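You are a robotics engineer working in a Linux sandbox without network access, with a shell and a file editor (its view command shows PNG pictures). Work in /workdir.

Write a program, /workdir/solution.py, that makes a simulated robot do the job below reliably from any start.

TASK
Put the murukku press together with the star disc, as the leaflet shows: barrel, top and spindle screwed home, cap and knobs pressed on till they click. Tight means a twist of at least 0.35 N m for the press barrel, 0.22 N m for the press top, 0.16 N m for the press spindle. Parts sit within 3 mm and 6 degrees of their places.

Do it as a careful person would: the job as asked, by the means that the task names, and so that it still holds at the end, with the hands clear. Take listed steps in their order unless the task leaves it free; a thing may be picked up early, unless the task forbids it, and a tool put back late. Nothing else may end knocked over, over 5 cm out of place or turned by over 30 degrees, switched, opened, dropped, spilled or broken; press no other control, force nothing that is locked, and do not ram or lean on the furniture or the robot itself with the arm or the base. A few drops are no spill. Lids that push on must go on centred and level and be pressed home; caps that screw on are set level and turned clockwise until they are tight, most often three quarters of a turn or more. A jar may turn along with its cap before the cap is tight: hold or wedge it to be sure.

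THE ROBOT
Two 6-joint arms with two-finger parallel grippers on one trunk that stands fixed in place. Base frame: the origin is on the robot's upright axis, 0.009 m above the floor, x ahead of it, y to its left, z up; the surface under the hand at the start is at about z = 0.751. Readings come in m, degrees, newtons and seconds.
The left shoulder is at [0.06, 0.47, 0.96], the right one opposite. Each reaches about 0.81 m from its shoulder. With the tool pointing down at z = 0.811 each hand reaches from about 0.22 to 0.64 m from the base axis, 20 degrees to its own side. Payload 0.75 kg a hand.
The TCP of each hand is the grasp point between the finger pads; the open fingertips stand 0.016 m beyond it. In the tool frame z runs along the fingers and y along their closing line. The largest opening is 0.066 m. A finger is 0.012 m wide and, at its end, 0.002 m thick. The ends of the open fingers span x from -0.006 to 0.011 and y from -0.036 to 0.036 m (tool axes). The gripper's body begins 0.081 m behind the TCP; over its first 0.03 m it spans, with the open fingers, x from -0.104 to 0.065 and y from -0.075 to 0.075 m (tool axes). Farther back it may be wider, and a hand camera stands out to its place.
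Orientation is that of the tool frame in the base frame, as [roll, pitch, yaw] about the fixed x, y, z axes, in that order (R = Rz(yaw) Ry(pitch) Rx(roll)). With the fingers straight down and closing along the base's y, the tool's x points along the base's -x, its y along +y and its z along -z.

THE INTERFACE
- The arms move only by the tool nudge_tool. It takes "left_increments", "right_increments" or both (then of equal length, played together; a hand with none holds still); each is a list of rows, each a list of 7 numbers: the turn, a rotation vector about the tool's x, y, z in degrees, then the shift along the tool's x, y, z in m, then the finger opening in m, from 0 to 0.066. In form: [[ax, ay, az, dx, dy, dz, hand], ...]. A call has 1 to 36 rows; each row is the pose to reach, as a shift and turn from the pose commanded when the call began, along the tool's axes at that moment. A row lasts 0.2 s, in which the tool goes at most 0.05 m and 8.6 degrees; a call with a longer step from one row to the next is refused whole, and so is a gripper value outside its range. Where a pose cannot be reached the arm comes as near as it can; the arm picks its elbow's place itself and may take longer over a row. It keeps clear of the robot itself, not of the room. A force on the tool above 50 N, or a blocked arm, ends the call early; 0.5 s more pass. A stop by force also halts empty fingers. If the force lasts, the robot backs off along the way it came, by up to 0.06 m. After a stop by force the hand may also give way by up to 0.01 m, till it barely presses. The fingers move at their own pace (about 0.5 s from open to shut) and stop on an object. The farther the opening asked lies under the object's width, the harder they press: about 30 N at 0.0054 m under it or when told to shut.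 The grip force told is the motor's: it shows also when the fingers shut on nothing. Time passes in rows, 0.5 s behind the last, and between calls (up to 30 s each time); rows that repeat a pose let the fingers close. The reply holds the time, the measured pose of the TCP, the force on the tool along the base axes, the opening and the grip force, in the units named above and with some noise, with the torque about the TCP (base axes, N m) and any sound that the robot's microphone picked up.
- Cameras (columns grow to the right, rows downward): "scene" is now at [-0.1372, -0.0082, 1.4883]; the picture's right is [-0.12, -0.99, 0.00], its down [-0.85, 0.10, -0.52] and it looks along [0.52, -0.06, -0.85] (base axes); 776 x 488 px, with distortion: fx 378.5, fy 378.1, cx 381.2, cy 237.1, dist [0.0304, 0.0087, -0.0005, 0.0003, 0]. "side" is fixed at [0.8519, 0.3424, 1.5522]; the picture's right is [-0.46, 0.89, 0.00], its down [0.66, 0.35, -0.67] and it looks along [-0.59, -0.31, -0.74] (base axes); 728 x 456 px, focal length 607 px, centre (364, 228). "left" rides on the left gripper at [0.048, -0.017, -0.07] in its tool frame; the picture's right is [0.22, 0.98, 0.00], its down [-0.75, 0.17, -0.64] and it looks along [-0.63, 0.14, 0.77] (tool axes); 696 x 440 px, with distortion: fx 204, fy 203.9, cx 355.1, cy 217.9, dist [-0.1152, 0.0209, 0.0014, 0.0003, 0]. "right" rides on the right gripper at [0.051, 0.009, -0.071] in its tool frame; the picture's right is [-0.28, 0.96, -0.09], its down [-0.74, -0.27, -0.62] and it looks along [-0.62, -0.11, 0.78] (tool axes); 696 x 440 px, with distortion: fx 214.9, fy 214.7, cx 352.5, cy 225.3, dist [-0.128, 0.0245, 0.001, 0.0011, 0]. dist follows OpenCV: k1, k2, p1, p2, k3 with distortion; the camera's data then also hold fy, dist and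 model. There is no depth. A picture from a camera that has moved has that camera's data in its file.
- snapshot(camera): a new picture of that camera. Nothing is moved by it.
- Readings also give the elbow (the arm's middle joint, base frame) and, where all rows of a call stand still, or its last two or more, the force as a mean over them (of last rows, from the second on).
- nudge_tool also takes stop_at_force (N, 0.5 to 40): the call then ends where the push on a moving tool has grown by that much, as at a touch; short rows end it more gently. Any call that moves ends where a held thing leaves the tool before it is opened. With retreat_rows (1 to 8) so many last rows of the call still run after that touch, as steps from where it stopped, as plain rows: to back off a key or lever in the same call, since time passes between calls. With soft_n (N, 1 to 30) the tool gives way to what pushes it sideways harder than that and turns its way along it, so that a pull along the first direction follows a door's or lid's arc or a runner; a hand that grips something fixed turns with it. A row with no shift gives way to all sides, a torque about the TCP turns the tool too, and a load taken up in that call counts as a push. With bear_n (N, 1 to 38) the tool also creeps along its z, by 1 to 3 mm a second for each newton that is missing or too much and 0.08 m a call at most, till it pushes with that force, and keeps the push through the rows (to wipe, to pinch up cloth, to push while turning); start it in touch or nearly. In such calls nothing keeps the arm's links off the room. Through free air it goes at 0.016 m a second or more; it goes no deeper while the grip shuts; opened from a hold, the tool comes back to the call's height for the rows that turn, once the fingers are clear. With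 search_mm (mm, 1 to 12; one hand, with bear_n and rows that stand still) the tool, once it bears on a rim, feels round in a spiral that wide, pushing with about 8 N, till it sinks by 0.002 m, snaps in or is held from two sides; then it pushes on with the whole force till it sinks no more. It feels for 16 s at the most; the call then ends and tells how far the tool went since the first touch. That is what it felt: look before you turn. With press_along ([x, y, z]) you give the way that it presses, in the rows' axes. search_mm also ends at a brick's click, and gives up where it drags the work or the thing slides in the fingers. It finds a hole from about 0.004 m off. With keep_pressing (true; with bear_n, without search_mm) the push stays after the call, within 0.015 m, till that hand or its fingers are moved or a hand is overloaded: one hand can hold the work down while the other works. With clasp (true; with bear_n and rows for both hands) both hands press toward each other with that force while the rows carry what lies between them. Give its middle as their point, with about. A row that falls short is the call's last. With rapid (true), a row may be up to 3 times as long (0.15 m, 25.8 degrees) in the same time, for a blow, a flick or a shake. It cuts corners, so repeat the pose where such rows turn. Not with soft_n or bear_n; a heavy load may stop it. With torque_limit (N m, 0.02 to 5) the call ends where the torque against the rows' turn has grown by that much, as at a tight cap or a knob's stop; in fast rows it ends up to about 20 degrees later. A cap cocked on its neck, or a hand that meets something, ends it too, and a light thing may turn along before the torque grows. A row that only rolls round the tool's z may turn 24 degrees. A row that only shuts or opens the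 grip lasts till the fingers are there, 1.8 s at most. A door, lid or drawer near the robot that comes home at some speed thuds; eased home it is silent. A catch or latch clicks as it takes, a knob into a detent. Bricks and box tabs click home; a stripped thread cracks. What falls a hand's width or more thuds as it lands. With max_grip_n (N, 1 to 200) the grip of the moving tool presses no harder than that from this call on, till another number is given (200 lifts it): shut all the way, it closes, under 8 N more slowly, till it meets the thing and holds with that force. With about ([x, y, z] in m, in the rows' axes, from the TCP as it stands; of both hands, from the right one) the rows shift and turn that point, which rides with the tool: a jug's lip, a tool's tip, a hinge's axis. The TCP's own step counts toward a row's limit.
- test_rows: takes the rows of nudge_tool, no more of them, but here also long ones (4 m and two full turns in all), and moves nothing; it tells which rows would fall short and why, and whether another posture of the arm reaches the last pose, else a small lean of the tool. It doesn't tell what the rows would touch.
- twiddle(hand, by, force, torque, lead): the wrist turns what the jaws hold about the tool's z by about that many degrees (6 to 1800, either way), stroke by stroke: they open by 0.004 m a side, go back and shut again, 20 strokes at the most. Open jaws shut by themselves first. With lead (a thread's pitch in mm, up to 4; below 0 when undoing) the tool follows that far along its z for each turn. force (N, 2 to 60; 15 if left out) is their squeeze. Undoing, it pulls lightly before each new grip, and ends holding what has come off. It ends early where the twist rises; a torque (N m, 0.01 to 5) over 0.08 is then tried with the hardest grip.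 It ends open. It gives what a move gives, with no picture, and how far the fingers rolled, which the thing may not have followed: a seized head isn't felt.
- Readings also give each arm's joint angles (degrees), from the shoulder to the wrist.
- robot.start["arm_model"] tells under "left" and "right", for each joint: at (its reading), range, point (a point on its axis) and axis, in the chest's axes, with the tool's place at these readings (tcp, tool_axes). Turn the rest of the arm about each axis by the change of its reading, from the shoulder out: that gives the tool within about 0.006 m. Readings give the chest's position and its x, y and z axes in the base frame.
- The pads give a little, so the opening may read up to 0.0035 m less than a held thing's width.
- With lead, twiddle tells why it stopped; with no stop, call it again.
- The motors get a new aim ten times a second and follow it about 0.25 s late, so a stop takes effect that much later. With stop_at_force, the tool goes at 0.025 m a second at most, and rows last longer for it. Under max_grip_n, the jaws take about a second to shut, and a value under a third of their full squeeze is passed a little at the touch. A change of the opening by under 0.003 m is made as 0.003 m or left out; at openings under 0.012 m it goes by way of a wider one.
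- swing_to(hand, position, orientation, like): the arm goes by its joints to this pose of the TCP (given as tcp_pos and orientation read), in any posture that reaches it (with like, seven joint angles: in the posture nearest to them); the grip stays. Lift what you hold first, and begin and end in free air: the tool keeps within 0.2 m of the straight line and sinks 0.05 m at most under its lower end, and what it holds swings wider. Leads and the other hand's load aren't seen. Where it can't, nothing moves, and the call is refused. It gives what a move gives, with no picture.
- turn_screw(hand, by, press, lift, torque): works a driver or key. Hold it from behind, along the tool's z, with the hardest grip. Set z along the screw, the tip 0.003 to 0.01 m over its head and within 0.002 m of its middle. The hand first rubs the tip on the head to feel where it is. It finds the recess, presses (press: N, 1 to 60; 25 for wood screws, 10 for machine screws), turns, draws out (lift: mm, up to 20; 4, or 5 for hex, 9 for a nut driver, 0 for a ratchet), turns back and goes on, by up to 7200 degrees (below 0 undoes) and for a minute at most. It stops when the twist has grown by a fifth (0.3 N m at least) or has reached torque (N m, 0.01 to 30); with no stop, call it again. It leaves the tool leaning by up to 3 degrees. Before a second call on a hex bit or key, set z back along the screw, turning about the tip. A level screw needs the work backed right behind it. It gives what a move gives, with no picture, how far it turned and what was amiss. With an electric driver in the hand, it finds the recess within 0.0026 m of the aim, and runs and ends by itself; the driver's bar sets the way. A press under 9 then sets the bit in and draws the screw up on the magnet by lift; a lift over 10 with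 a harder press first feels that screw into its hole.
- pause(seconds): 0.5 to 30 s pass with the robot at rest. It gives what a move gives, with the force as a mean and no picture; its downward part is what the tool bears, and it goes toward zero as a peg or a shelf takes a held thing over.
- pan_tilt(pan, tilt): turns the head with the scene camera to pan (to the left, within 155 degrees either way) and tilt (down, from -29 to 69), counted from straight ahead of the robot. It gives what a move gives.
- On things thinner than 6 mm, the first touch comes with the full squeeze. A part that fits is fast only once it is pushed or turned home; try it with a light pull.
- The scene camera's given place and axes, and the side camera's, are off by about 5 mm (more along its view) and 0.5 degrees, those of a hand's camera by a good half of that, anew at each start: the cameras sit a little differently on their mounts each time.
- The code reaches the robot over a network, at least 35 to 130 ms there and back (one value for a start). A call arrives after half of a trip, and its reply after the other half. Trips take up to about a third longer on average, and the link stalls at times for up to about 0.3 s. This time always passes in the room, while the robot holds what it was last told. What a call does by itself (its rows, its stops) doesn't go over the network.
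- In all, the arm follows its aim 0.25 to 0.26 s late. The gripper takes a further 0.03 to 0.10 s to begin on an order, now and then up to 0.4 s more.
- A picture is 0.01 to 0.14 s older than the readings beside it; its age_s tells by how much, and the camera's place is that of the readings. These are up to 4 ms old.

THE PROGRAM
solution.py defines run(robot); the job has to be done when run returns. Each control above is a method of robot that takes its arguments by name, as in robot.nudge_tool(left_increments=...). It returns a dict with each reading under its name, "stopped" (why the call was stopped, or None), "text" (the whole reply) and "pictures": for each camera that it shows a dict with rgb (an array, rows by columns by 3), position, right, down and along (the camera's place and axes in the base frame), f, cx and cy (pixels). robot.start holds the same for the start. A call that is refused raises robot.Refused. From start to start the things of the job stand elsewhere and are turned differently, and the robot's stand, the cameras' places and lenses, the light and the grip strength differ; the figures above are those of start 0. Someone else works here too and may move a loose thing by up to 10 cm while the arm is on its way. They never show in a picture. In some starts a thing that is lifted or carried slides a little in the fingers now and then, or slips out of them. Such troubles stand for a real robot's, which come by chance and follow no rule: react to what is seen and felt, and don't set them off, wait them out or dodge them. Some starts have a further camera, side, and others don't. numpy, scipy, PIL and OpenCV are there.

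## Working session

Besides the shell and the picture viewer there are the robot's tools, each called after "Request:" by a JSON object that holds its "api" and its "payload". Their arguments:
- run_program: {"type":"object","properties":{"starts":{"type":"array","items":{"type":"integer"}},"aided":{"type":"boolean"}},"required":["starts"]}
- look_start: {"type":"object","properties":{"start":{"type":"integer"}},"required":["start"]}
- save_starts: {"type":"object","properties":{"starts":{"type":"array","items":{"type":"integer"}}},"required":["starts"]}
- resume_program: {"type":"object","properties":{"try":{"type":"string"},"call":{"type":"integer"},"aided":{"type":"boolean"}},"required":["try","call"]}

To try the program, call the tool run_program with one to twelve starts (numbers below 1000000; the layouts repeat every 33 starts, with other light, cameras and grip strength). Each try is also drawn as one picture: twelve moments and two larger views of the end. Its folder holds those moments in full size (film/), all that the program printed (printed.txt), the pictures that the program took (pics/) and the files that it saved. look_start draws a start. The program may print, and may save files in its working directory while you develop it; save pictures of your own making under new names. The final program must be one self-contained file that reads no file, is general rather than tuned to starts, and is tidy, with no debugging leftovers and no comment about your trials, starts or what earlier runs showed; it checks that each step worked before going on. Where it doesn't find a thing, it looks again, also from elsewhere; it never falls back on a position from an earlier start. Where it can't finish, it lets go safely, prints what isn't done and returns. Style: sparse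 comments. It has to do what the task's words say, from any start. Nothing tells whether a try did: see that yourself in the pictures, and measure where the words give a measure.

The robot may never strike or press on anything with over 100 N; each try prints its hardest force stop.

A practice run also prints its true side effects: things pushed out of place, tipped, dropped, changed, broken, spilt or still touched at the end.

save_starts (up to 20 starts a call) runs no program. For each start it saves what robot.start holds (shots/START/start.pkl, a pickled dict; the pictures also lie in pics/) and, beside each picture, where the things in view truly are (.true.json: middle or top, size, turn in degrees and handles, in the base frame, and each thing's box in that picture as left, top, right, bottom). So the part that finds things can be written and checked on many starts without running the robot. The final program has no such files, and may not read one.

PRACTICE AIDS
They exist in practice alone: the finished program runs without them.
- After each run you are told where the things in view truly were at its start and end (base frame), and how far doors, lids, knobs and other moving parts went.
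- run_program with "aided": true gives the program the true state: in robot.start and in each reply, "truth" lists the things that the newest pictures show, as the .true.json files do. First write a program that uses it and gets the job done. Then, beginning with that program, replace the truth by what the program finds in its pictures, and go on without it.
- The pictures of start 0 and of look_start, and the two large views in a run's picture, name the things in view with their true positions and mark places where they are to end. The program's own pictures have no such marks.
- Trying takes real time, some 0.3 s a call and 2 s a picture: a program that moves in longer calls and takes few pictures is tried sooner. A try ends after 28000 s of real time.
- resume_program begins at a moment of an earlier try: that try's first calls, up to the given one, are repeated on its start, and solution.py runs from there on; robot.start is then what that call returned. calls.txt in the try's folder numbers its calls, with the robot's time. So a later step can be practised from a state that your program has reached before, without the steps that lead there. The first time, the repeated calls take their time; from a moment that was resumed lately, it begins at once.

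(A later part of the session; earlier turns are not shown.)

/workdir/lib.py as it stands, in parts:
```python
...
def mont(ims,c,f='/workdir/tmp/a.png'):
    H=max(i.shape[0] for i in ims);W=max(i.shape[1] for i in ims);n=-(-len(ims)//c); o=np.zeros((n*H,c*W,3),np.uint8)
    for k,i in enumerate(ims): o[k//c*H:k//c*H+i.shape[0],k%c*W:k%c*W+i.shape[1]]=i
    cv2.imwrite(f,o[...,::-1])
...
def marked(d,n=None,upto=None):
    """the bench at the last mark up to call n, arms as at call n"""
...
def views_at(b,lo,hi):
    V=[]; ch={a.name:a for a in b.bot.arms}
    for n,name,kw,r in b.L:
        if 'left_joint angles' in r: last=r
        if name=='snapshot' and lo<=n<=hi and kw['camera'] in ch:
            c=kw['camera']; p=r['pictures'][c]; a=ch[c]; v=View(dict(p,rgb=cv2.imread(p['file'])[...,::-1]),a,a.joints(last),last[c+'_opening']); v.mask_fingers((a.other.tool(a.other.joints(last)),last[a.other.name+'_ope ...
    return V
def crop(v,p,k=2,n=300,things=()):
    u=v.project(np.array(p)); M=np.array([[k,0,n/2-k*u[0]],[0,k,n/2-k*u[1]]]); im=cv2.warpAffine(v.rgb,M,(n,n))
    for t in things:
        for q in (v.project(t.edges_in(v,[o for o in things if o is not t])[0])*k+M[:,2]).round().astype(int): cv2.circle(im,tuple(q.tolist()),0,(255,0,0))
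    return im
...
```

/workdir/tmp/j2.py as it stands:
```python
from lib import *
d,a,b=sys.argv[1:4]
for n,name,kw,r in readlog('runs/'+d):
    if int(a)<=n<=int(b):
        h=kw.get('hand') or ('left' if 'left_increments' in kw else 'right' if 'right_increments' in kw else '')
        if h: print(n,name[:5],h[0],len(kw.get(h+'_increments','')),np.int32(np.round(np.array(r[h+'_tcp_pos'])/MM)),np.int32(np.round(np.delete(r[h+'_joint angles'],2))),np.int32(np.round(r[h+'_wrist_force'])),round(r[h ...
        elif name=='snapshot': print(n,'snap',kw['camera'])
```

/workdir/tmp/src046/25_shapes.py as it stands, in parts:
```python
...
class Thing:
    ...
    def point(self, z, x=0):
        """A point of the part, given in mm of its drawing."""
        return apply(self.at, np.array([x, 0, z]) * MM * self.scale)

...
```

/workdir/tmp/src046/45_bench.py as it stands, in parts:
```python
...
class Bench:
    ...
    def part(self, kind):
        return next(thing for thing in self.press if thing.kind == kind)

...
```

```bash
cd /workdir && ./ov 046; ./show 046_start141 'watch\|down\|   press\|settled\|twist\|stroke\|push' | sed -n '/==== handle/,$p' | cut -c1-200 | head -70
```

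```text
start136: True 121;  0.734;  0.397;  0.27; !1085 it does not sit in its place;
start137: True 121;  0.654;  0.567;  0.32; True 943;
start139: True 121;  0.552;  0.456;  0.281; !899 it does not sit in its place;
start140: True 121; True 275;  route -5.3;  0.562;  0.408;  0.302;  route -3.8;  route -3.76; STOPPED 958 None;
start141: True 121;  0.531;  0.38;  0.313; !757 it does not sit in its place; !799 it does not sit in its place; !839 it does not sit in its place; !879 it does not sit in its place; !921 it does not sit in its place; !963 it does not sit in its place; !1004 it does not sit in its place;
start143: True 121;  0.555;  0.517;  0.334;
start146: True 121;  0.835; STOPPED 295 None;  0.42; STOPPED 479 None;  0.348;
start149: True 121;  0.61;  0.484;  0.326;
start151: True 121;  0.67;  0.41;  0.326;
start156: True 121;  route -8.85;  0.573;  0.511;  0.338; STOPPED 673 None;
==== handle
 grasp 1.6 right (7.5 21.8 3) 30 False
 likeliest 1 0.333 0.425 0.425 [-0.4 1.3 0.1]
 likeliest 0 0.436 0.436 0.434 [ 0. -0.2 0.2]
 at [ 0. -0. -0.8] 3.1
 grip 0.635
 likeliest 0 0.481 0.481 0.0921 [-0.2 0.2 1. ]
 load 718 [ 0.4 0.2 20.4] 0.558
 likeliest 0 0.523 0.523 0.522 [ 0.1 -0.3 -0.1]
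 load 721 [-0.2 0.1 5. ] 0.577
 likeliest 0 0.511 0.511 0.514 [ 0.1 0.6 -0.4]
 load 729 [ -0.1 0.3 -10.3] 0.808
 likeliest 1 0.462 0.531 0.515 [-0.5 0.3 9.4]
 INSPECT 735 0.0804 9.34 2.48 0.531
 likeliest 29 0.11 0.307 0.275 [-1.5 -0.2 6.3]
 INSPECT 757 0.398 6.28 5.5 0.307
TROUBLE 757 it does not sit in its place
 likeliest 17 0.102 0.265 0.197 [-0.8 -0.1 6.4]
 INSPECT 777 0.165 6.4 4.34 0.265
 likeliest 45 0.105 0.292 0.292 [-1.5 -0. 6.4]
 INSPECT 799 0.839 6.35 3.32 0.292
TROUBLE 799 it does not sit in its place
 likeliest 1 0.11 0.264 0.241 [-1.1 0.2 6. ]
 INSPECT 819 0.25 5.99 4.19 0.264
 likeliest 16 0.138 0.322 0.28 [-1.5 0.4 6.2]
 INSPECT 839 0.975 6.13 2.89 0.322
TROUBLE 839 it does not sit in its place
 likeliest 1 0.123 0.246 0.216 [-0.7 -0.1 6.1]
 INSPECT 859 0.138 6.04 4.04 0.246
 likeliest 1 0.138 0.318 0.245 [-1.3 0.2 6.1]
 INSPECT 879 0.81 6.12 3.25 0.318
TROUBLE 879 it does not sit in its place
 likeliest 1 0.114 0.267 0.251 [-0.7 -0.5 6.6]
 INSPECT 899 0.237 6.55 3.97 0.267
 likeliest 16 0.164 0.337 0.238 [-1.3 0.1 6.4]
 INSPECT 921 0.688 6.38 3.78 0.337
TROUBLE 921 it does not sit in its place
 likeliest 1 0.118 0.265 0.202 [-0.4 0.1 6.5]
 INSPECT 941 0.399 6.46 4.03 0.265
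 likeliest 31 0.124 0.332 0.239 [-1.7 -0.1 7.8]
 INSPECT 963 1.04 7.74 3.12 0.332
TROUBLE 963 it does not sit in its place
 likeliest 2 0.12 0.273 0.227 [-0.9 -0.2 6.1]
 INSPECT 983 0.102 6.08 4.38 0.273
 likeliest 45 0.107 0.316 0.316 [-1.7 -0.2 7.5]
 INSPECT 1004 0.656 7.46 5.06 0.316
TROUBLE 1004 it does not sit in its place
 say('====', kind); Fitting(bench, kind).carry_out(); mark(bench, kind) File "solution.py", line 2260, in carry_out raise Trouble(f'the {self.kind} could not be fitted') <run_path>.Trouble: the handle
```

View /workdir/runs/046_start141/film.png

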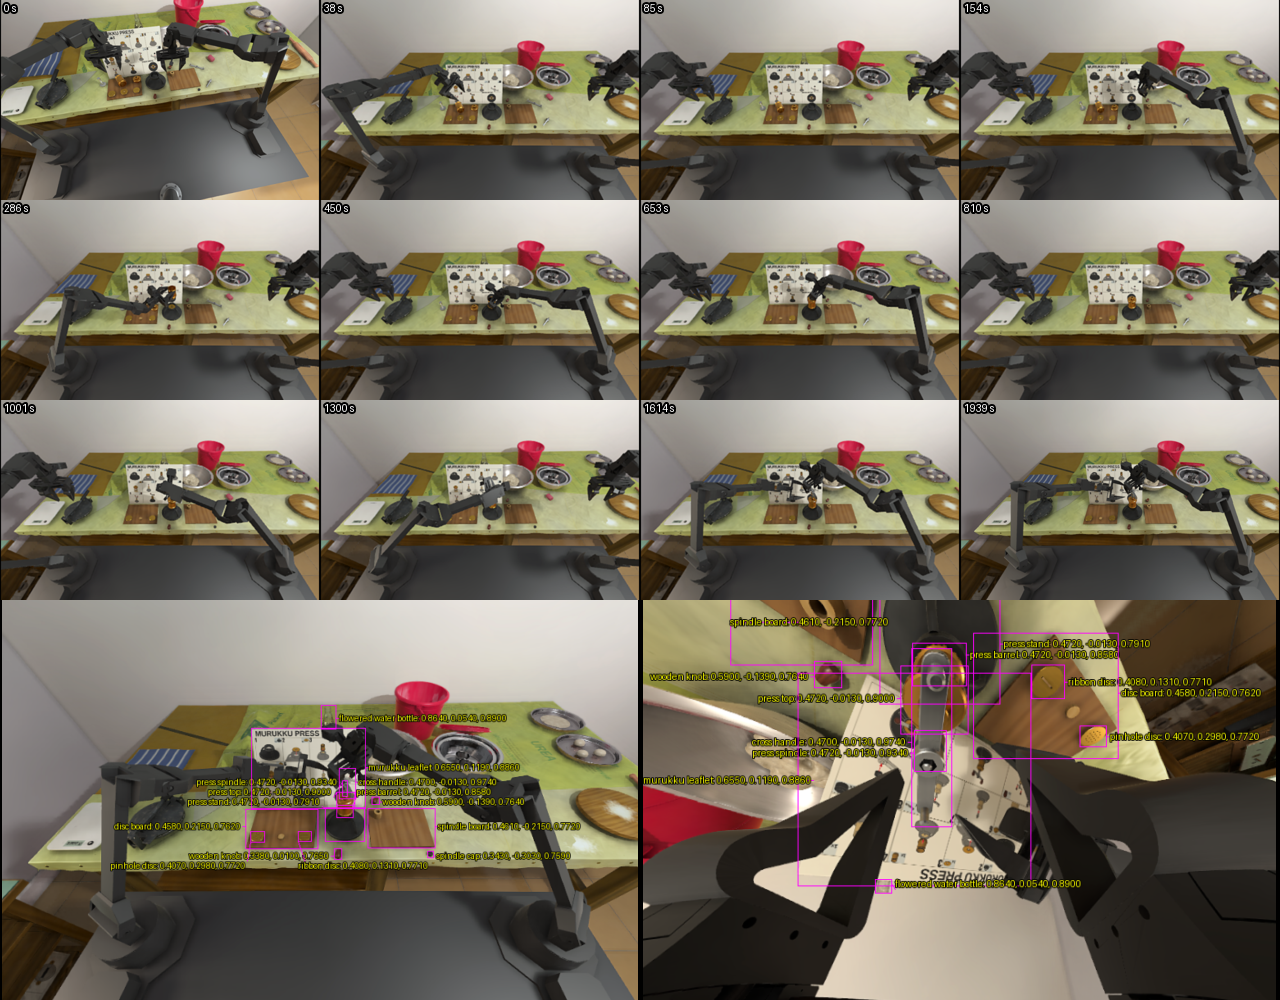

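```bash
cd /workdir && cat lib.py | head -80 && ls runs/046_start141/pics | sed -n '1,2000p' | awk -F_ '$1>=725 && $1<=800' | tr '\n' ' ' && ./py tmp/j2.py 046_start141 735 760 | cut -c1-200
```

```text
import glob as _g, pickle, time, sys, os
for _f in sorted(_g.glob('/workdir/src/[0-9]*.py')): exec(compile(open(_f).read(), _f, 'exec'))
np.set_printoptions(precision=2,suppress=True,linewidth=200)
from tmp.tab import load as truth_of
def readlog(dir):
    L=[]; f=open(dir+'/log.pkl','rb')
    while True:
        try: L.append(pickle.load(f))
        except EOFError: break
    files={c:sorted(_g.glob(f'{dir}/pics/*_{c}.png'),key=lambda x:int(os.path.basename(x).split('_')[0])) for c in('left','right','scene','side')}
    for l in L:
        for c,p in l[3]['pictures'].items(): p['file']=files[c].pop(0) if files[c] else None
    return L
def logviews(L,ch):
    V=[]
    for n,name,kw,r in L:
        if 'left_joint angles' in r: last=r
        for c,p in r['pictures'].items():
            if name=='start': continue
            k=ch.get(c); v=View(dict(p,rgb=cv2.imread(p['file'])[...,::-1]),k,k and k.joints(last),k and last[c+'_opening']); v.n=n; v.truth=r.get('truth'); v.file=p['file']; V.append(v)
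    return V
def mont(ims,c,f='/workdir/tmp/a.png'):
    H=max(i.shape[0] for i in ims);W=max(i.shape[1] for i in ims);n=-(-len(ims)//c); o=np.zeros((n*H,c*W,3),np.uint8)
    for k,i in enumerate(ims): o[k//c*H:k//c*H+i.shape[0],k%c*W:k%c*W+i.shape[1]]=i
    cv2.imwrite(f,o[...,::-1])
def surveyed(dir):
    """calibrated survey views, cached"""
    L=readlog(dir); st=L[0][3]; ch={n:Chain(st,n) for n in('left','right')}
    V=logviews(L,ch); V=V[:29]; f=dir+'/cal.pkl'
    if not os.path.exists(f):
        card=find_card(V[0])[0]; r=calibrate(V,list(ch.values()),card); pickle.dump((card,r,[v.pose for v in V],{n:c.errors for n,c in ch.items()}),open(f,'wb'))
    card,r,P,E=pickle.load(open(f,'rb'))
    for v,p in zip(V,P): v.pose=p
    for n in ch: ch[n].errors=E[n]
    for v in V[1:]: v.mask_fingers()
    return V,ch,card_through(r[0],card),r
NAMES={'press stand':'stand','star disc':'disc','pinhole disc':'disc','ribbon disc':'disc','press piston':'piston','cross handle':'handle','press barrel':'barrel','press top':'top','press spindle':'spindle','spindle cap':'cap','wooden knob':'knob','disc board':'tray','spindle board':'board'}
def trues(st):
    o={}
    for t in truth_of(st):
        if t['name'] in NAMES: o.setdefault(NAMES[t['name']],[]).append(t)
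    return o
NOTES=[]
def note(*a): NOTES.append(a)
def draw(im,proj,things,eye,col=(255,0,0),sp=.001):
    for t in things:
        for u in proj(t.edges(eye(t),sp)[0]).round().astype(int):
            if 0<=u[1]<im.shape[0] and 0<=u[0]<im.shape[1]: im[u[1],u[0]]=col
class FR:
    Refused=KeyError; n=0
    def __init__(s,st): s.start=st
def marked(d,n=None,upto=None):
    """the bench at the last mark up to call n, arms as at call n"""
    L=readlog('runs/'+d); st=dict(L[0][3]); n=n or L[-1][0]
    for c,p in st['pictures'].items(): p['rgb']=cv2.imread(p['file'])[...,::-1]
    m=max(k for k in (int(f.split('_')[-1][:-4]) for f in _g.glob('runs/%s/mark_*.pkl'%d)) if k<=n); S=pickle.load(open('runs/%s/mark_%d.pkl'%(d,m),'rb'))
    b=Bench(Bot(FR(st))); b.level,b.scale,b.card,b.front=S[2:6]; b.unseen=0; b.L=L
    b.press,b.loose=[[Thing(*t) for t in l] for l in S[6:8]]; b.boards=[Slab(*x) for x in S[8]]
    b.bot.reply=dict([l[3] for l in L if l[0]<=n and 'left_joint angles' in l[3]][-1])
    for a,e in zip(b.bot.arms,S[9]):
        vars(a.eye).update(e.pop('eye')); vars(a).update(e); a.q=a.joints(b.bot.reply)
        def sw(g,a=a): a.q=g
        a.swing=sw; a.grip=lambda o,a=a:b.bot.reply.__setitem__(a.name+'_opening',o)
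    return b
def views_at(b,lo,hi):
    V=[]; ch={a.name:a for a in b.bot.arms}
    for n,name,kw,r in b.L:
        if 'left_joint angles' in r: last=r
        if name=='snapshot' and lo<=n<=hi and kw['camera'] in ch:
            c=kw['camera']; p=r['pictures'][c]; a=ch[c]; v=View(dict(p,rgb=cv2.imread(p['file'])[...,::-1]),a,a.joints(last),last[c+'_opening']); v.mask_fingers((a.other.tool(a.other.joints(last)),last[a.other.name+'_opening'])); v.n=n; v.truth=r.get('truth'); V.append(v)
    return V
def crop(v,p,k=2,n=300,things=()):
    u=v.project(np.array(p)); M=np.array([[k,0,n/2-k*u[0]],[0,k,n/2-k*u[1]]]); im=cv2.warpAffine(v.rgb,M,(n,n))
    for t in things:
        for q in (v.project(t.edges_in(v,[o for o in things if o is not t])[0])*k+M[:,2]).round().astype(int): cv2.circle(im,tuple(q.tolist()),0,(255,0,0))
    return im
def true_at(b,name,n):
    for l in b.L[::-1]:
        T=[t for t in l[3].get('truth') or [] if name in t['name']]
        if l[0]<=n and T: return T
747_left.json 747_left.png 748_right.json 748_right.png 760_right.json 760_right.png 762_right.json 762_right.png 776_left.json 776_left.png 777_right.json 777_right.png 779_left.json 779_left.png 780_right.json 780_right.png 787_left.json 787_left.png 788_right.json 788_right.png 793_left.json 793_left.png 794_right.json 794_right.png 735 snap right
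736 nudge l 20 [ 301  499 1081] [ -7 -22 108   0  94  -7] [8 0 4] 66  
737 swing l 0 [ 301  500 1081] [ -7 -22 108   0  94  -7] [8 0 3] 66  
738 nudge r 18 [ 301 -500 1080] [ -7 -22 108   0  94  -7] [7 0 2] 33  
739 swing r 0 [ 300 -500 1080] [ -7 -22 108   0  94  -7] [ 8 -1  4] 33  
740 nudge r 2 [ 300 -500 1080] [ -7 -22 108   0  94  -7] [7 0 1] 0  
741 nudge r 17 [ 471  -40 1004] [46 37 48  1 75 -2] [-12 -12  -4] 0  
742 swing r 0 [ 472  -40 1004] [46 37 48  1 75 -2] [ 6  7 -1] 0  
743 nudge r 6 [472 -41 986] [46 36 52  1 71 -2] [14 15  3] 0  
744 nudge r 2 [472 -41 986] [46 36 52  1 71 -2] [11 12  2] 0  
745 nudge r 2 [472 -41 985] [46 36 53  1 70 -3] [12 12  3] 0  
746 nudge r 36 [444 -22 984] [50 35 55  0 70  2] [-11 -13  -5] 0  
747 nudge r 12 [443 -12 984] [50 37 51 -1 72  2] [-11 -14  -6] 0  
748 nudge r 2 [443 -12 984] [50 37 51 -1 72  2] [-11 -13  -6] 0  
749 nudge r 6 [ 442  -11 1007] [50 38 45 -1 77  2] [-13 -14  -6] 0  
750 swing r 0 [ 443  -12 1008] [50 38 45 -1 77  2] [-1 -1 -6] 0  
751 nudge r 2 [ 444  -12 1013] [50 37 45 -1 77  2] [-1 -1 -6] 66  
752 nudge l 2 [ 300  500 1081] [ -7 -22 108   0  94  -7] [7 0 4] 66  
753 nudge l 20 [455  40 968] [ 35  26 102 115  42 -11] [-6  6  2] 66  
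754 swing l 0 [454  39 968] [ 35  26 102 115  42 -11] [-8  5  2] 66  
756 snap left
757 snap right
758 nudge l 2 [454  39 968] [ 35  26 102 115  42 -11] [-8  5  3] 66  
759 nudge l 2 [454  38 967] [ 35  26 102 114  43 -11] [-7  4  2] 66  
760 swing l 0 [454  38 967] [ 35  26 102 115  43 -11] [ 6 -4 -4] 66  
```

```bash
cd /workdir && cat src/26_parts.py && grep -h -A3 "==== cap" -B6 runs/04[3456]*/out.txt | grep -B1 "MARK handle" | grep INSPECT | cut -c1-80
```

```text
PIN = 53.1
SHAPES = {
    'stand': [Lathe([(0, 0), (70, 0), (74.8, 3), (74.8, 11), (71.5, 14.2), (0, 14.2)]),
              Lathe([(18.3, 59.3), (33.8, 59.3), (33.8, 76), (25.5, 76), (25.5, 64.6), (18.3, 64.6)])],
    'disc': [Lathe([(0, 0), (23.5, 0), (23.9, 2.5), (0, 2.5)])],
    'barrel': [Lathe([(22, 0), (24.5, 0), (24.5, 11.6), (27.8, 11.6), (27.8, 17), (25, 17), (25, 75), (22, 75)])],
    'piston': [Lathe([(0, 0), (20, 0), (21.2, 1), (21.2, 8.3), (7, 8.3), (7, 57.3), (10, 57.3), (10, 72.2), (0, 72.2)])],
    'top': [Lathe([(25.7, 0), (28.8, 0), (28.8, 14.5), (26.9, 16), (13, 16), (13, 31.3), (12.1, 32), (6.1, 32),
                   (6.1, 12.3), (25.7, 12.3)])],
    'spindle': [Lathe([(0, 0), (4, 0), (5.4, 1.5), (5.4, 49.2), (11, 49.2), (11, 61), (5.4, 61), (5.4, 72.7),
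                       (3.2, 72.7), (3.2, 79.7), (2, 81), (0, 81)])],
    'handle': [Lathe([(5.4, 0), (10.9, 0), (10.9, 12), (5.4, 12)]),
               Lathe([(0, 0.6), (6.8, 0.6), (6.8, 8), (0, 8)], stretch=54),
               *(Lathe([(0, 8), (3.4, 8), (3.4, 23), (2.6, 24), (0, 24)], x=x) for x in (PIN, -PIN))],
    'cap': [Lathe([(4, 0), (8.8, 0), (8.8, 9), (6.1, 11.8), (0, 11.8), (0, 9), (4, 9)])],
    'knob': [Lathe([(4.3, 0), (8.5, 0), (8.8, 6.3), (11, 15.5), (11.4, 21.2), (11, 26.2), (7.8, 30.8), (0, 30.8),
                    (0, 17), (4.3, 17)])],
    'legs': [Lathe([(0, 14), (65, 14), (60, 45), (50, 63), (34, 72), (34, 60), (0, 60)])],
    'peg': [Lathe([(0, 0), (12, 0), (12, 9), (0, 9)])],
    'holder': [Lathe([(6.7, 0), (14.8, 0), (14.8, 30), (6.7, 30)])],
    'bottle cap': [Lathe([(0, 0), (18.5, 0), (18.5, 51), (0, 51)])],
}
SHAPES['spare disc'] = SHAPES['disc']
WEIGHTS = {'disc': 0.3, 'barrel': 2.2, 'piston': 0.9, 'top': 1.7, 'spindle': 0.7, 'handle': 0.5}
  INSPECT 772 0.194 -0.262 1.63 0.493
  INSPECT 635 0.812 -0.283 1.93 0.502
  INSPECT 579 0.205 -0.0643 0 0.52
  INSPECT 706 0.106 -0.202 1.33 0.522
  INSPECT 758 0.183 -0.213 1.12 0.479
  INSPECT 702 0.23 -0.508 0.944 0.46
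  INSPECT 637 0.537 -0.139 0.216 0.464
  INSPECT 739 0.518 -0.0877 1.77 0.441
  INSPECT 711 0.179 -0.141 0.75 0.48
  INSPECT 862 0.881 0.626 1.44 0.523
  INSPECT 1034 0.261 0.0361 0.921 0.475
  INSPECT 797 0.332 -0.138 0.315 0.474
  INSPECT 759 0.335 -0.284 1.01 0.485
  INSPECT 892 0.149 0.0628 0.151 0.527
  INSPECT 709 0.0583 -0.199 1.31 0.466
  INSPECT 737 0.246 -0.00461 0.321 0.431
  INSPECT 785 0.16 -0.372 1.64 0.513
  INSPECT 1167 0.187 0.0358 1.18 0.453
  INSPECT 657 0.133 -0.593 8.54e-07 0.5
  INSPECT 806 0.95 0.489 1.03 0.445
  INSPECT 675 0.0935 -0.245 1.22 0.455
  INSPECT 923 0.304 0.144 1.11 0.461
  INSPECT 906 0.638 0.171 1.41 0.5
  INSPECT 851 0.184 -0.00106 1.02 0.421
  INSPECT 871 0.179 -0.458 0.405 0.525
  INSPECT 953 0.276 0.0102 0.443 0.436
  INSPECT 892 0.417 -0.135 0.824 0.452
  INSPECT 791 0.0635 0.412 0.37 0.47
  INSPECT 688 0.429 -0.0101 1.68 0.474
  INSPECT 767 1.27 -0.314 1.08 0.479
  INSPECT 829 1.47 1.48 3.8 0.305
  INSPECT 705 0.0853 0.47 0.615 0.443
  INSPECT 684 0.681 0.236 0.219 0.49
  INSPECT 801 0.0766 -0.0781 0.312 0.435
  INSPECT 805 0.616 -0.347 1.23 0.443
  INSPECT 726 0.483 0.0739 0 0.44
```

```bash
cd /workdir && cat > tmp/h141.py <<'E'
from lib import *
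b=marked('046_start141',730); V=views_at(b,733,842); p=b.part('spindle').point(72)
print([(v.n,v.chain.name) for v in V])
mont([crop(v,p,3.2,400) for v in V[:9]],3)
E
./py tmp/h141.py; grep -h "" runs/046*/out.txt | awk '/==== handle/{f=1;printf "\n"} /==== cap/{f=0} f&&/INSPECT/{printf "%s/%s ",$4,$5}' | cut -c1-100
```

```text
[(734, 'left'), (735, 'right'), (756, 'left'), (757, 'right'), (776, 'left'), (777, 'right'), (798, 'left'), (799, 'right'), (818, 'left'), (819, 'right'), (838, 'left'), (839, 'right')]

9.27/2.17 0.412/0.37 
9.5/0 -0.0101/1.68 
9.3/0.916 -0.314/1.08 
9.21/1.06 1.48/3.8 
9.34/2.48 6.28/5.5 6.4/4.34 6.35/3.32 5.99/4.19 6.13/2.89 6.04/4.04 6.12/3.25 6.55/3.97 6.38/3.78 6.
9.56/1.21e-06 0.47/0.615 
9.45/0.964 0.236/0.219 
9.15/1.49 -0.0781/0.312 
8.68/0 -0.347/1.23 
0.0739/0 
```

View /workdir/tmp/a.png

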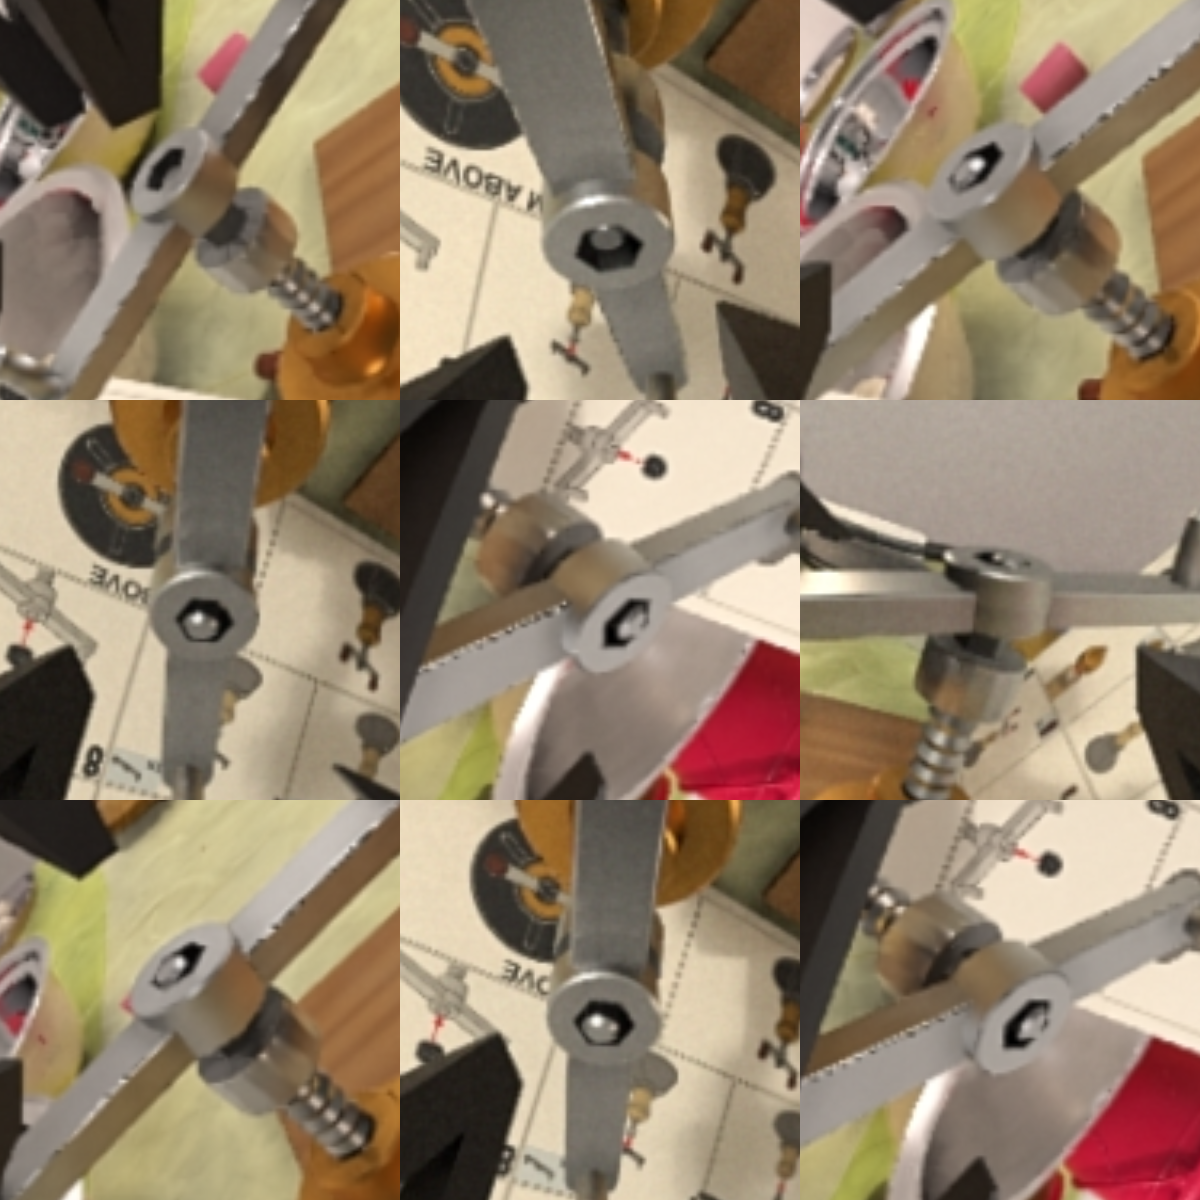

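```bash
cd /workdir && for s in 136 139; do ./show 046_start$s 'watch\|down\|   press\|settled\|twist\|stroke\|push' | grep -B7 -A4 TROUBLE | cut -c1-160; echo; done; grep -h "" runs/04[456]*/out.txt | awk '/==== knob/{f=1} /====/&&!/knob/{f=0} /pinch/{g=1} f&&g&&/INSPECT/{printf "%.1f/%.1f/%.1f/%.2f  ",$3,$4,$5,$6; g=0}' | fold -w 200; echo; cat src/40_arm.py
```

```text
 likeliest 0 0.698 0.698 0.699 [0.3 0.1 0.5]
 load 1058 [ -1.2 0.6 -14.5] 1.2
 likeliest 0 0.658 0.658 0.654 [-1.7 1.2 2.4]
 INSPECT 1064 2.04 2.33 8.54e-07 0.658
 pinch right [ 0.7 -0.1 -0.2] 38.4 snap
 likeliest 0 0.622 0.622 0.632 [0.2 2.8 0.4]
 INSPECT 1085 2.76 0.41 8.54e-07 0.622
TROUBLE 1085 it does not sit in its place
 likeliest 0 0.582 0.582 0.591 [0.7 0.3 0.6]
 INSPECT 1106 0.725 0.584 8.54e-07 0.582
MARK knob 1111 clock 1777 real 2717 cpu 170 mem 318
ALL DONE

 likeliest 0 0.561 0.561 0.541 [-0.5 -0.2 -0.2]
 load 874 [ 1.5 -0.5 -14.2] 0.374
 likeliest 0 0.648 0.648 0.648 [ 1.1 -1.1 1.3]
 INSPECT 880 1.59 1.37 1.21e-06 0.648
 pinch left [ 0.5 -0.1 -0.8] 38.3 snap
 likeliest 0 0.665 0.665 0.664 [ 2. -1.7 0.7]
 INSPECT 899 2.69 0.71 1.21e-06 0.665
TROUBLE 899 it does not sit in its place
 likeliest 0 0.68 0.68 0.684 [ 1.6 -1. 0.3]
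 INSPECT 918 1.94 0.343 1.21e-06 0.68
MARK knob 923 clock 1557 real 2372 cpu 145 mem 338
==== knob

0.2/0.8/0.0/0.58  0.2/0.3/0.0/0.64  1.8/1.4/0.0/0.70  0.6/-0.2/0.0/0.71  0.3/0.3/0.0/0.61  0.1/0.1/0.0/0.56  0.7/0.2/0.0/0.59  0.1/0.2/0.0/0.64  0.3/0.3/0.0/0.64  0.2/-0.1/0.0/0.61  0.4/0.6/0.0/0.60  
0.1/-0.1/0.0/0.68  0.4/0.6/0.0/0.65  0.2/0.3/0.0/0.67  1.3/0.7/0.0/0.62  0.6/-0.1/0.0/0.52  1.4/1.3/0.0/0.60  0.2/0.5/0.0/0.61  0.4/-0.1/0.0/0.66  0.4/0.6/0.0/0.62  0.3/0.1/0.0/0.64  0.3/0.0/0.0/0.64 
 1.0/0.2/0.0/0.64  0.3/0.3/0.0/0.70  0.6/-0.1/0.0/0.66  0.3/-0.1/0.0/0.64  0.0/0.7/0.0/0.63  0.6/0.3/0.0/0.67  0.5/-0.1/0.0/0.65  0.7/-0.1/0.0/0.59  2.8/0.4/0.0/0.62  0.6/-0.1/0.0/0.52  0.0/0.1/0.0/0.
64  2.7/0.7/0.0/0.67  0.2/0.5/0.0/0.56  0.3/-0.6/0.0/0.54  0.2/-0.0/0.0/0.70  0.1/-0.2/0.0/0.65  0.6/0.2/0.0/0.61  0.4/0.3/0.0/0.63  0.2/0.1/0.0/0.58  0.5/0.3/0.0/0.62  0.2/0.6/0.0/0.63  0.2/0.0/0.0/0
.56  0.8/0.4/0.0/0.60  0.6/0.1/0.0/0.65  


# ---------------------------------------------------------------- moving

class Arm(Chain):
    """Drives one arm in joint space, allowing for the joints' friction and softness."""
    SAG = np.array([0, 3.47, 1.78, 9.4, 5.0, 0]) * DEG
    FRICTION, RUB = np.array([0.145, 0.415, 0.39, 0.06, 0.157, 0.13]) * DEG, np.array([0, 0.52, 0, 0.35, 0.4, 0])
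    STIFFNESS = np.array([43, 200, 227, 10.4, 37, 10.4])

    def __init__(self, bot, name):
        super().__init__(bot.robot.start, name)
        self.bot = bot
        self.q = self.joints(bot.reply)
        self.asked, self.load, self.hold, self.plans = WIDE, None, None, []
        self.halted()
        self.eye = View(bot.reply['pictures'][name], self, self.q, WIDE).relative(self.at)
        self.parked = self.solve(pose([0.3, 0.5 * self.side, 1.08], DOWN))

    @property
    def at(self):
        return self.tool(self.q)

    @property
    def opening(self):
        return self.bot.reply[self.name + '_opening']

    @property
    def holding(self):
        return self.asked == 0 and self.opening > 3 * MM

    @property
    def force(self):
        return np.array(self.bot.reply.get(self.name + '_mean force', self.bot.reply[self.name + '_wrist_force']))

    def twist(self, centre):
        """The torque on the tool about the upright through a point."""
        return (self.bot.reply[self.name + '_wrist_torque'] + np.cross(pos(self.at) - centre, self.force))[2]

    @property
    def other(self):
        return self.bot.arms[self.side > 0]

    def balls(self, q, opening, load=None):
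        """The centres and radii of balls that make up the hand, its load and the forearm, in each posture."""
        balls = hand_balls(opening)
        if load:
            balls = np.vstack([balls, np.pad(load.skin(), ((0, 0), (0, 1)))])
        elbow, wrist, _ = self.links(q)
        forearm = wrist[:, None] + np.linspace(0, 1, 7)[:, None] * (elbow - wrist)[:, None]
        return np.concatenate([apply(self.tool(q), balls[:, :3]), forearm], 1), np.r_[balls[:, 3], [0.05] * 7]

    def send(self, aims, **options):
        """Plays joint aims as rows, with more rows between those that lie too far apart. Tells if they were stopped."""
        rows, last = [], self.aim
        for aim in aims:
            step = step_between(self.nominal(last), self.nominal(aim))
            count = int(max(norm(step[:3]) / 0.046, norm(step[3:]) / (8 * DEG))) + 1
            rows += list(np.linspace(last, aim, count + 1)[1:])
            last = aim
        for first in range(0, len(rows), 36):
            part = np.array(rows[first:first + 36])
            steps = inverse(self.nominal(self.aim)) @ self.nominal(part)
            table = np.c_[turn_of(rot(steps)) / DEG, pos(steps), np.full(len(part), self.asked)]
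            self.aim = part[-1]
            reply = self.bot.call('nudge_tool', **{self.name + '_increments': table.tolist()}, **options)
            if reply['stopped'] or 'out of reach' in reply['text']:
                return self.halted() and bool(reply['stopped'])
        return False

    def halted(self):
        self.aim, self.unsure = self.relaxed(), True
        return True

    def relaxed(self):
        """The aim that just holds the arm where it is."""
        self.bias, self.going = np.zeros((2, 6)), np.zeros(6)
        return self.aims_for(self.q[None])[0]

    def anchor(self):
        """A swing on the spot makes the aim known again after a stop."""
        if self.unsure:
            self.swing(self.q)

    def bending(self, q, wrench):
        """How far the aims have to lie beyond the joints for the tool to exert this force and torque."""
        return self.jacobian(q).T @ wrench / self.STIFFNESS

    def aims_for(self, path):
        """The aims lead the joints by their sag under the weight of the arm and its load, and by their friction."""
        elbow, wrist, tool = self.links(path[:, None] + np.vstack([np.zeros(6), 1e-5 * np.eye(6)]))
        heights = np.array([0.29 * elbow + 0.467 * wrist + 0.243 * pos(tool), pos(tool)])[..., 2]
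        own, carried = (heights[..., 1:] - heights[..., :1]) / 1e-5
        sags = self.SAG * own + WEIGHTS.get(self.load and self.load.kind, 0) / self.STIFFNESS * carried
        aims = []
        for q, last, sag in zip(path, [self.q, *path], sags):
            self.going = np.clip(self.going + (q - last) / (0.02 * DEG), -1, 1)
            aims.append(q + sag + self.bias[0] + self.going * (self.FRICTION + self.RUB * abs(sag) + self.bias[1]))
        return aims

    def follow(self, path, rest=2, push=0, **options):
        """Goes along a path, bearing down on the way if asked to. Tells if it was stopped."""
        aims = self.aims_for(np.array(path))
        pushing = [aim + self.bending(q, np.r_[-push * Z, 0, 0, 0]) for aim, q in zip(aims, path)]
        return self.send(pushing + rest * aims[-1:], **options)

    def swing(self, goal):
        """Leaves the way to the robot. Tells if it was stopped."""
        self.bias = np.zeros((2, 6))
        aim = self.aims_for(goal[None])[0]
        t = self.nominal(aim)
        try:
            reply = self.bot.call('swing_to', hand=self.name, position=pos(t).tolist(),
                                  orientation=Rotation.from_matrix(rot(t)).as_euler('xyz', degrees=True).tolist(),
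                                  like=np.insert(aim * self.signs / DEG, 2, 0).tolist())
        except Trouble:
            return self.travel(goal)
        self.aim, self.unsure = aim, False
        return bool(reply['stopped']) and self.halted()

    def travel(self, goal):
        """Goes straight in joint space, easing in and out. Tells if it was stopped."""
        line = np.linspace(self.q, goal, 41)
        steps = np.array([step_between(*pair) for pair in zip(self.tool(line[:-1]), self.tool(line[1:]))])
        rows = np.max([norm(steps[:, :3]) / 0.04, norm(steps[:, 3:]) / (7 * DEG), abs(np.diff(line.T)).max(0) / (7 * DEG)], 0)
        count = int(rows.sum()) + 4
        speed = np.minimum(np.minimum(np.arange(count), np.arange(count)[::-1]) + 1, 4)
        shares = np.interp(np.cumsum(speed) / speed.sum() * rows.sum(), np.r_[0, np.cumsum(rows)], np.linspace(0, 1, 41))
        self.bias = np.zeros((2, 6))
        stopped = self.follow(self.q + np.outer(shares, goal - self.q), 0)
        return stopped or abs(self.q - goal).max() > 10 * DEG and self.halted()

    def line_to(self, target, pace=0.01):
        start = self.at
        step = step_between(start, target)
        count = int(max(norm(step[:3]) / pace, norm(step[3:]) / (6 * DEG))) + 1
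        return self.solve(np.array([nudged(start, step * k / count) for k in range(1, count + 1)]), self.q[4])

    def track(self, path, rest):
        """Follows a path and learns from the miss at its end."""
        if self.follow(path, rest):
            raise Trouble(self.bot.reply['stopped'])
        self.bias = np.clip(self.bias + (path[-1] - self.q) * [np.full(6, 0.3), 0.2 * self.going], -0.6 * DEG, 0.6 * DEG)

    def move(self, target, pace=0.01):
        self.track(self.line_to(target, pace), 2)

    def creep(self, target, point, across=0.3 * MM, up=0.8 * MM):
        """Takes a point of the tool (given at the target) nearer, by the joints that can do it most finely.
        Tells if it is there already."""
        weigh = np.block([[np.eye(3), -skew(point - pos(target))], [np.zeros((3, 3)), np.eye(3)]])
        weigh /= np.array([across, across, up, 0.7 * DEG, 0.7 * DEG, 1.5 * DEG])[:, None]
        miss = weigh @ step_between(self.at, target)
        if max(norm(miss[:2]), abs(miss[2]), norm(miss[3:])) < 1.4:
            return True
        effect, choices = weigh @ self.jacobian(self.q), grid(*[[0, 1]] * 6)[1:]
        moves = np.linalg.pinv(effect * choices[:, None]) @ miss
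        scatter = choices * (0.025 * DEG + 0.1 * abs(np.sign(moves) - self.going) * self.FRICTION)
        left = norm(moves @ effect.T - miss) ** 2 + norm(scatter * norm(effect.T)) ** 2
        self.track([self.q + moves[np.argmin(left)]], 1)
        return False

    def settle(self, target, point, tries, **limits):
        return any(self.creep(target, point, **limits) for _ in range(tries))

    def grip(self, opening, force=200):
        self.asked = float(np.clip(opening, 0, WIDE))
        self.send([self.aim] * 2, max_grip_n=force)
        return self.opening

    def look(self):
        if not self.bot.still:
            self.bot.call('pause', seconds=0.5)
        picture = self.bot.call('snapshot', camera=self.name)['pictures'][self.name]
        view = View(picture, self, self.q, self.opening)
        view.mask_fingers((self.other.at, self.other.opening))
        return view


class Bot:
    def __init__(self, robot):
        self.robot, self.reply, self.still, self.heard = robot, robot.start, True, ''
        self.arms = [Arm(self, 'left'), Arm(self, 'right')]

    def call(self, control, **arguments):
        try:
            reply = getattr(self.robot, control)(**arguments)
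        except self.robot.Refused as refusal:
            raise Trouble(str(refusal)) from refusal
        self.heard += str(reply.get('heard', ''))
        if 'left_joint angles' in reply:
            self.reply, self.still = reply, control != 'swing_to'
            for arm in self.arms:
                arm.q = arm.joints(reply)
        return reply

    def look(self):
        return View(self.call('snapshot', camera='scene')['pictures']['scene'])
```

```bash
cd /workdir && cat src/45_bench.py src/15_hand.py
```

```text
# ---------------------------------------------------------------- room to move

CLUTTER = 0.12
STEPS = ['disc', 'barrel', 'piston', 'top', 'spindle', 'handle', 'cap', 'knob', 'knob']


class Bench:
    """The table and what stands on it."""

    def __init__(self, bot):
        self.bot = bot
        self.level, self.scale, self.card, self.front = ROUGH_TABLE, 1.0, None, None
        self.press, self.placed, self.loose, self.boards = [], [], [], []
        self.unseen, self.lost, self.snags, self.doubts = CLUTTER, False, [], []

    @property
    def solids(self):
        return self.press + self.placed + self.loose

    @property
    def middle(self):
        """A frame amid the work, square to the leaflet."""
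        return pose([*pos(self.card)[:2], self.level], about(2, heading_of(-axis_of(self.card)))) @ pose([-0.085, -0.12, 0])

    def part(self, kind):
        return next(thing for thing in self.press if thing.kind == kind)

    def ground(self, points, inset=0):
        """The height of the table or the board under each point."""
        raised = np.any([board.distance(points * [1, 1, 0] + board.middle * Z) < -inset for board in self.boards], 0)
        return self.level + 8 * MM * self.scale * raised

    def distance(self, points, skip=()):
        """The press's loose parts, the boards' rims and the stand's legs may be brushed, so these count as less solid."""
        on_card = (points - pos(self.card)) @ rot(self.card)
        card = np.max([abs(on_card[..., 0]) - CARD_WIDTH / 2, on_card[..., 2],
                       points[..., 2] - self.level - CARD_HEIGHT * np.cos(CARD_LEAN) - 0.012], 0)
        trunk = np.maximum(points[..., 0] - 0.19, points[..., 2] - 0.845)
        least = np.min([points[..., 2] - self.level - self.unseen, card - 2 * MM, trunk], 0)
        hull = [Slab(t.at, [130, 130, 225]) if self.unseen else Thing('legs', t.at, t.scale) for t in self.press[:1]]
        for thing in self.solids + self.boards + hull:
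            if thing not in skip:
                near = ((points - thing.middle) ** 2).sum(-1) < (thing.extent + 0.05) ** 2
                gap = thing.distance(points[near])
                if thing in self.loose and thing.kind in STEPS:
                    gap = np.maximum(gap, 1.7 * MM + 0.15 * gap)
                elif thing in self.boards:
                    gap = np.clip(0.6 * MM, gap, thing.distance(points[near], 5 * MM))
                elif thing in hull and not self.unseen:
                    gap = np.maximum(gap, 1.7 * MM)
                least[near] = np.minimum(least[near], gap)
        return least

    def astray(self, points):
        """How far points lie outside the part of the table whose things are known."""
        known = [t.skin() for t in self.solids] + [apply(b.at, grid([-1, 1], [-1, 1], [0]) * b.half) for b in self.boards]
        hull = ConvexHull(np.vstack(known + [grid([-0.3, 0.25], [-0.6, 0.6], [0])])[:, :2]).equations
        return (points[..., :2] @ hull[:, :2].T + hull[:, 2]).max(-1)

    def gaps(self, arm, q, opening, load=None, skip=()):
        """The distances of the hand's, the forearm's and a load's points from everything else."""
        points, radii = arm.balls(q, opening, load)
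        least = self.distance(points, skip)
        others, sizes = arm.other.balls(np.vstack([arm.other.q, *arm.other.plans]), WIDE)
        for size in (0, 0.017, 0.03, 0.05):
            tree = cKDTree(others[:, abs(sizes - size) < 0.004].reshape(-1, 3))
            least = np.minimum(least, tree.query(points, distance_upper_bound=0.13)[0] - size - 0.008)
        low = points[..., 2] - radii < self.level + CLUTTER + 0.01
        least -= radii
        if low.any() and not self.unseen:
            # Other things stand behind the leaflet and far to the sides; nearer by, they are merely possible.
            size = np.broadcast_to(radii, low.shape)[low]
            known = 0.04 - self.astray(points[low]) - size
            before_card = (pos(self.card) - points[low]) @ rot(self.middle)[:, 0] - 0.01 - size
            least[low] = np.minimum(least[low], np.clip(np.minimum(before_card, 3 * MM), known, known + 0.08))
        return least

    def cost(self, arm, tools, opening, rises, thing=None, skip=(), wrist=None):
        """How awkward it is to come straight down to each tool pose at a thing; infinite where that can't be done."""
        wrist, total = arm.solve(tools, wrist)[:, 4], np.zeros(len(tools))
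        for rise in rises:
            slack = arm.slack(arm.solve(shifted(tools, rise * Z), wrist))
            total = np.maximum(total, np.where(slack < 0, np.inf, 1.5 * np.exp(-abs(slack) / (8 * DEG))))
        for rise in rises:
            left = np.isfinite(total)
            q = arm.solve(shifted(tools[left], rise * Z), wrist[left])
            gaps = self.gaps(arm, q, opening, skip=(thing, *skip))
            if thing:
                points, radii = arm.balls(q, opening)
                gaps = np.minimum(gaps, 2 * (thing.distance(points) - radii))
            crowding = 0.05 * np.exp(-abs(gaps) / (4 * MM)) + np.exp(-abs(gaps) / (0.6 * MM))
            total[left] += np.where(gaps.min(1) < 0.5 * MM, np.inf, crowding.sum(1))
        return total

    def route(self, arm, goal, load=None):
        """How much the best way to the goal lacks of a safe distance from everything, and its joint waypoints."""
        ends = np.array([arm.q, goal])
        room, tips = self.gaps(arm, ends, arm.opening, load).min(1), pos(arm.tool(ends))

        def spare(a, b):
            path = a + (b - a) * np.sin(np.linspace(0, np.pi / 2, int(abs(b - a).max() / (2 * DEG)) + 12))[:, None] ** 2
            wanted = (room + 0.2 * norm(pos(arm.tool(path))[:, None] - tips)).min(1) - MM
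            return min((self.gaps(arm, path, arm.opening, load).min(1) - np.minimum(wanted, 0.022)).min(), 0)

        def exits(q):
            t, found = arm.tool(q), [(0, 0, q)]
            inward = unit((arm.shoulder - pos(t)) * [1, 1, 0])
            steps = [rise * Z for rise in (0.06, 0.13, 0.22, 0.3)]
            steps += [far * way + rise * Z for way in (-axis_of(t), arm.side * Y, -X, inward)
                      for far, rise in ((0.07, 0.01), (0.14, 0.03), (0.1, 0.12))]
            for step in steps:
                vias = arm.solve(shifted(t, step + np.linspace(0, 0.2, 11)[:, None] * inward), q[4])
                for via in vias[vias[:, 2] > arm.crook + 16 * DEG][:1]:
                    via = via if arm.slack(via) > 0 and abs(via - q).max() < 1.5 else np.r_[via[:3], q[3:]]
                    found.append((norm(step), spare(q, via), via))
            return found

        best, way = spare(*ends), []
        if best < 0:
            for first, last in sorted(product(*map(exits, ends)), key=lambda pair: pair[0][0] + pair[1][0]):
                if min(first[1], last[1]) > best + 0.5 * MM:
                    least = min(first[1], last[1], spare(first[2], last[2]))
                    if least > best:
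                        best, way = least, [via for far, _, via in (first, last) if far]
        return -best, way + [goal]

    def go(self, arm, goal, load=None, leeway=0.018):
        """A stop on the way need not be a touch: at long reach, friction may pass for a force."""
        for allowed in (leeway, 0.03, 0.03):
            arm.anchor()
            lack, way = self.route(arm, goal, load)
            note('   route', -lack / MM) if lack > 2 * MM else 0
            if lack > allowed:
                raise Trouble('there is no free way for the arm')
            if not (any(arm.travel(via) for via in way) or arm.swing(goal)):
                return
            note('STOPPED', self.bot.robot.n, str(self.bot.reply['stopped'])[:70])
            if load and not arm.holding:
                raise Trouble('it slipped out of the fingers')
        raise Trouble('the arm is stopped on its way')

    def park(self, arm):
        arm.plans = []
        if abs(arm.q - arm.parked).max() > 5 * DEG:
            self.go(arm, arm.parked, leeway=0.03)


def lattice(x, y, z, radius):
    """Balls (x, y, z, radius) that fill a box given by its spans in mm."""
    centres = grid(*[np.linspace(a + 0.7 * radius, b - 0.7 * radius, max(round((b - a) / radius / 1.2), 1))
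                     for a, b in (x, y, z)])
    return np.c_[centres, np.full(len(centres), radius)] * MM


# A shut finger's corners at its tip, knuckle and root, in the tool frame.
FINGER = np.array([[(-2.3, 0, 16), (8, 0, 16), (8, 2, 16), (-2.3, 2, 16)],
                   [(-27, 7, -54), (26, 7, -47), (24, 28.5, -47), (-25, 23, -54)],
                   [(-20, 7, -84), (20, 7, -84), (20, 28, -84), (-20, 28, -84)]]) * MM
# The outline of its end, as the hand's camera sees it.
FINGERTIP = np.array([(11.5, 12.8, -4), (8.8, 0, 16), (-1.6, 0, 16), (-10.8, 2.7, -8)]) * MM
GRIPPER = np.vstack([lattice((-33, 33), (-76, 76), (-118, -81), 16), lattice((-113, -30), (-23, 23), (-140, -93), 17),
                     lattice((-32, 32), (-32, 32), (-230, -118), 30), lattice((36, 64), (-30, 30), (-84, -58), 17)])


def hand_balls(opening):
    rims = np.concatenate([FINGER, (FINGER + np.roll(FINGER, 1, 1)) / 2], 1)
    finger = np.vstack([rims[0] + share * (rims[1] - rims[0]) for share in np.linspace(0, 1, 9) ** 1.5])
    finger = np.pad(finger + opening / 2 * Y, ((0, 0), (0, 1)))
    return np.vstack([finger, finger * [1, -1, 1, 1], GRIPPER])
```

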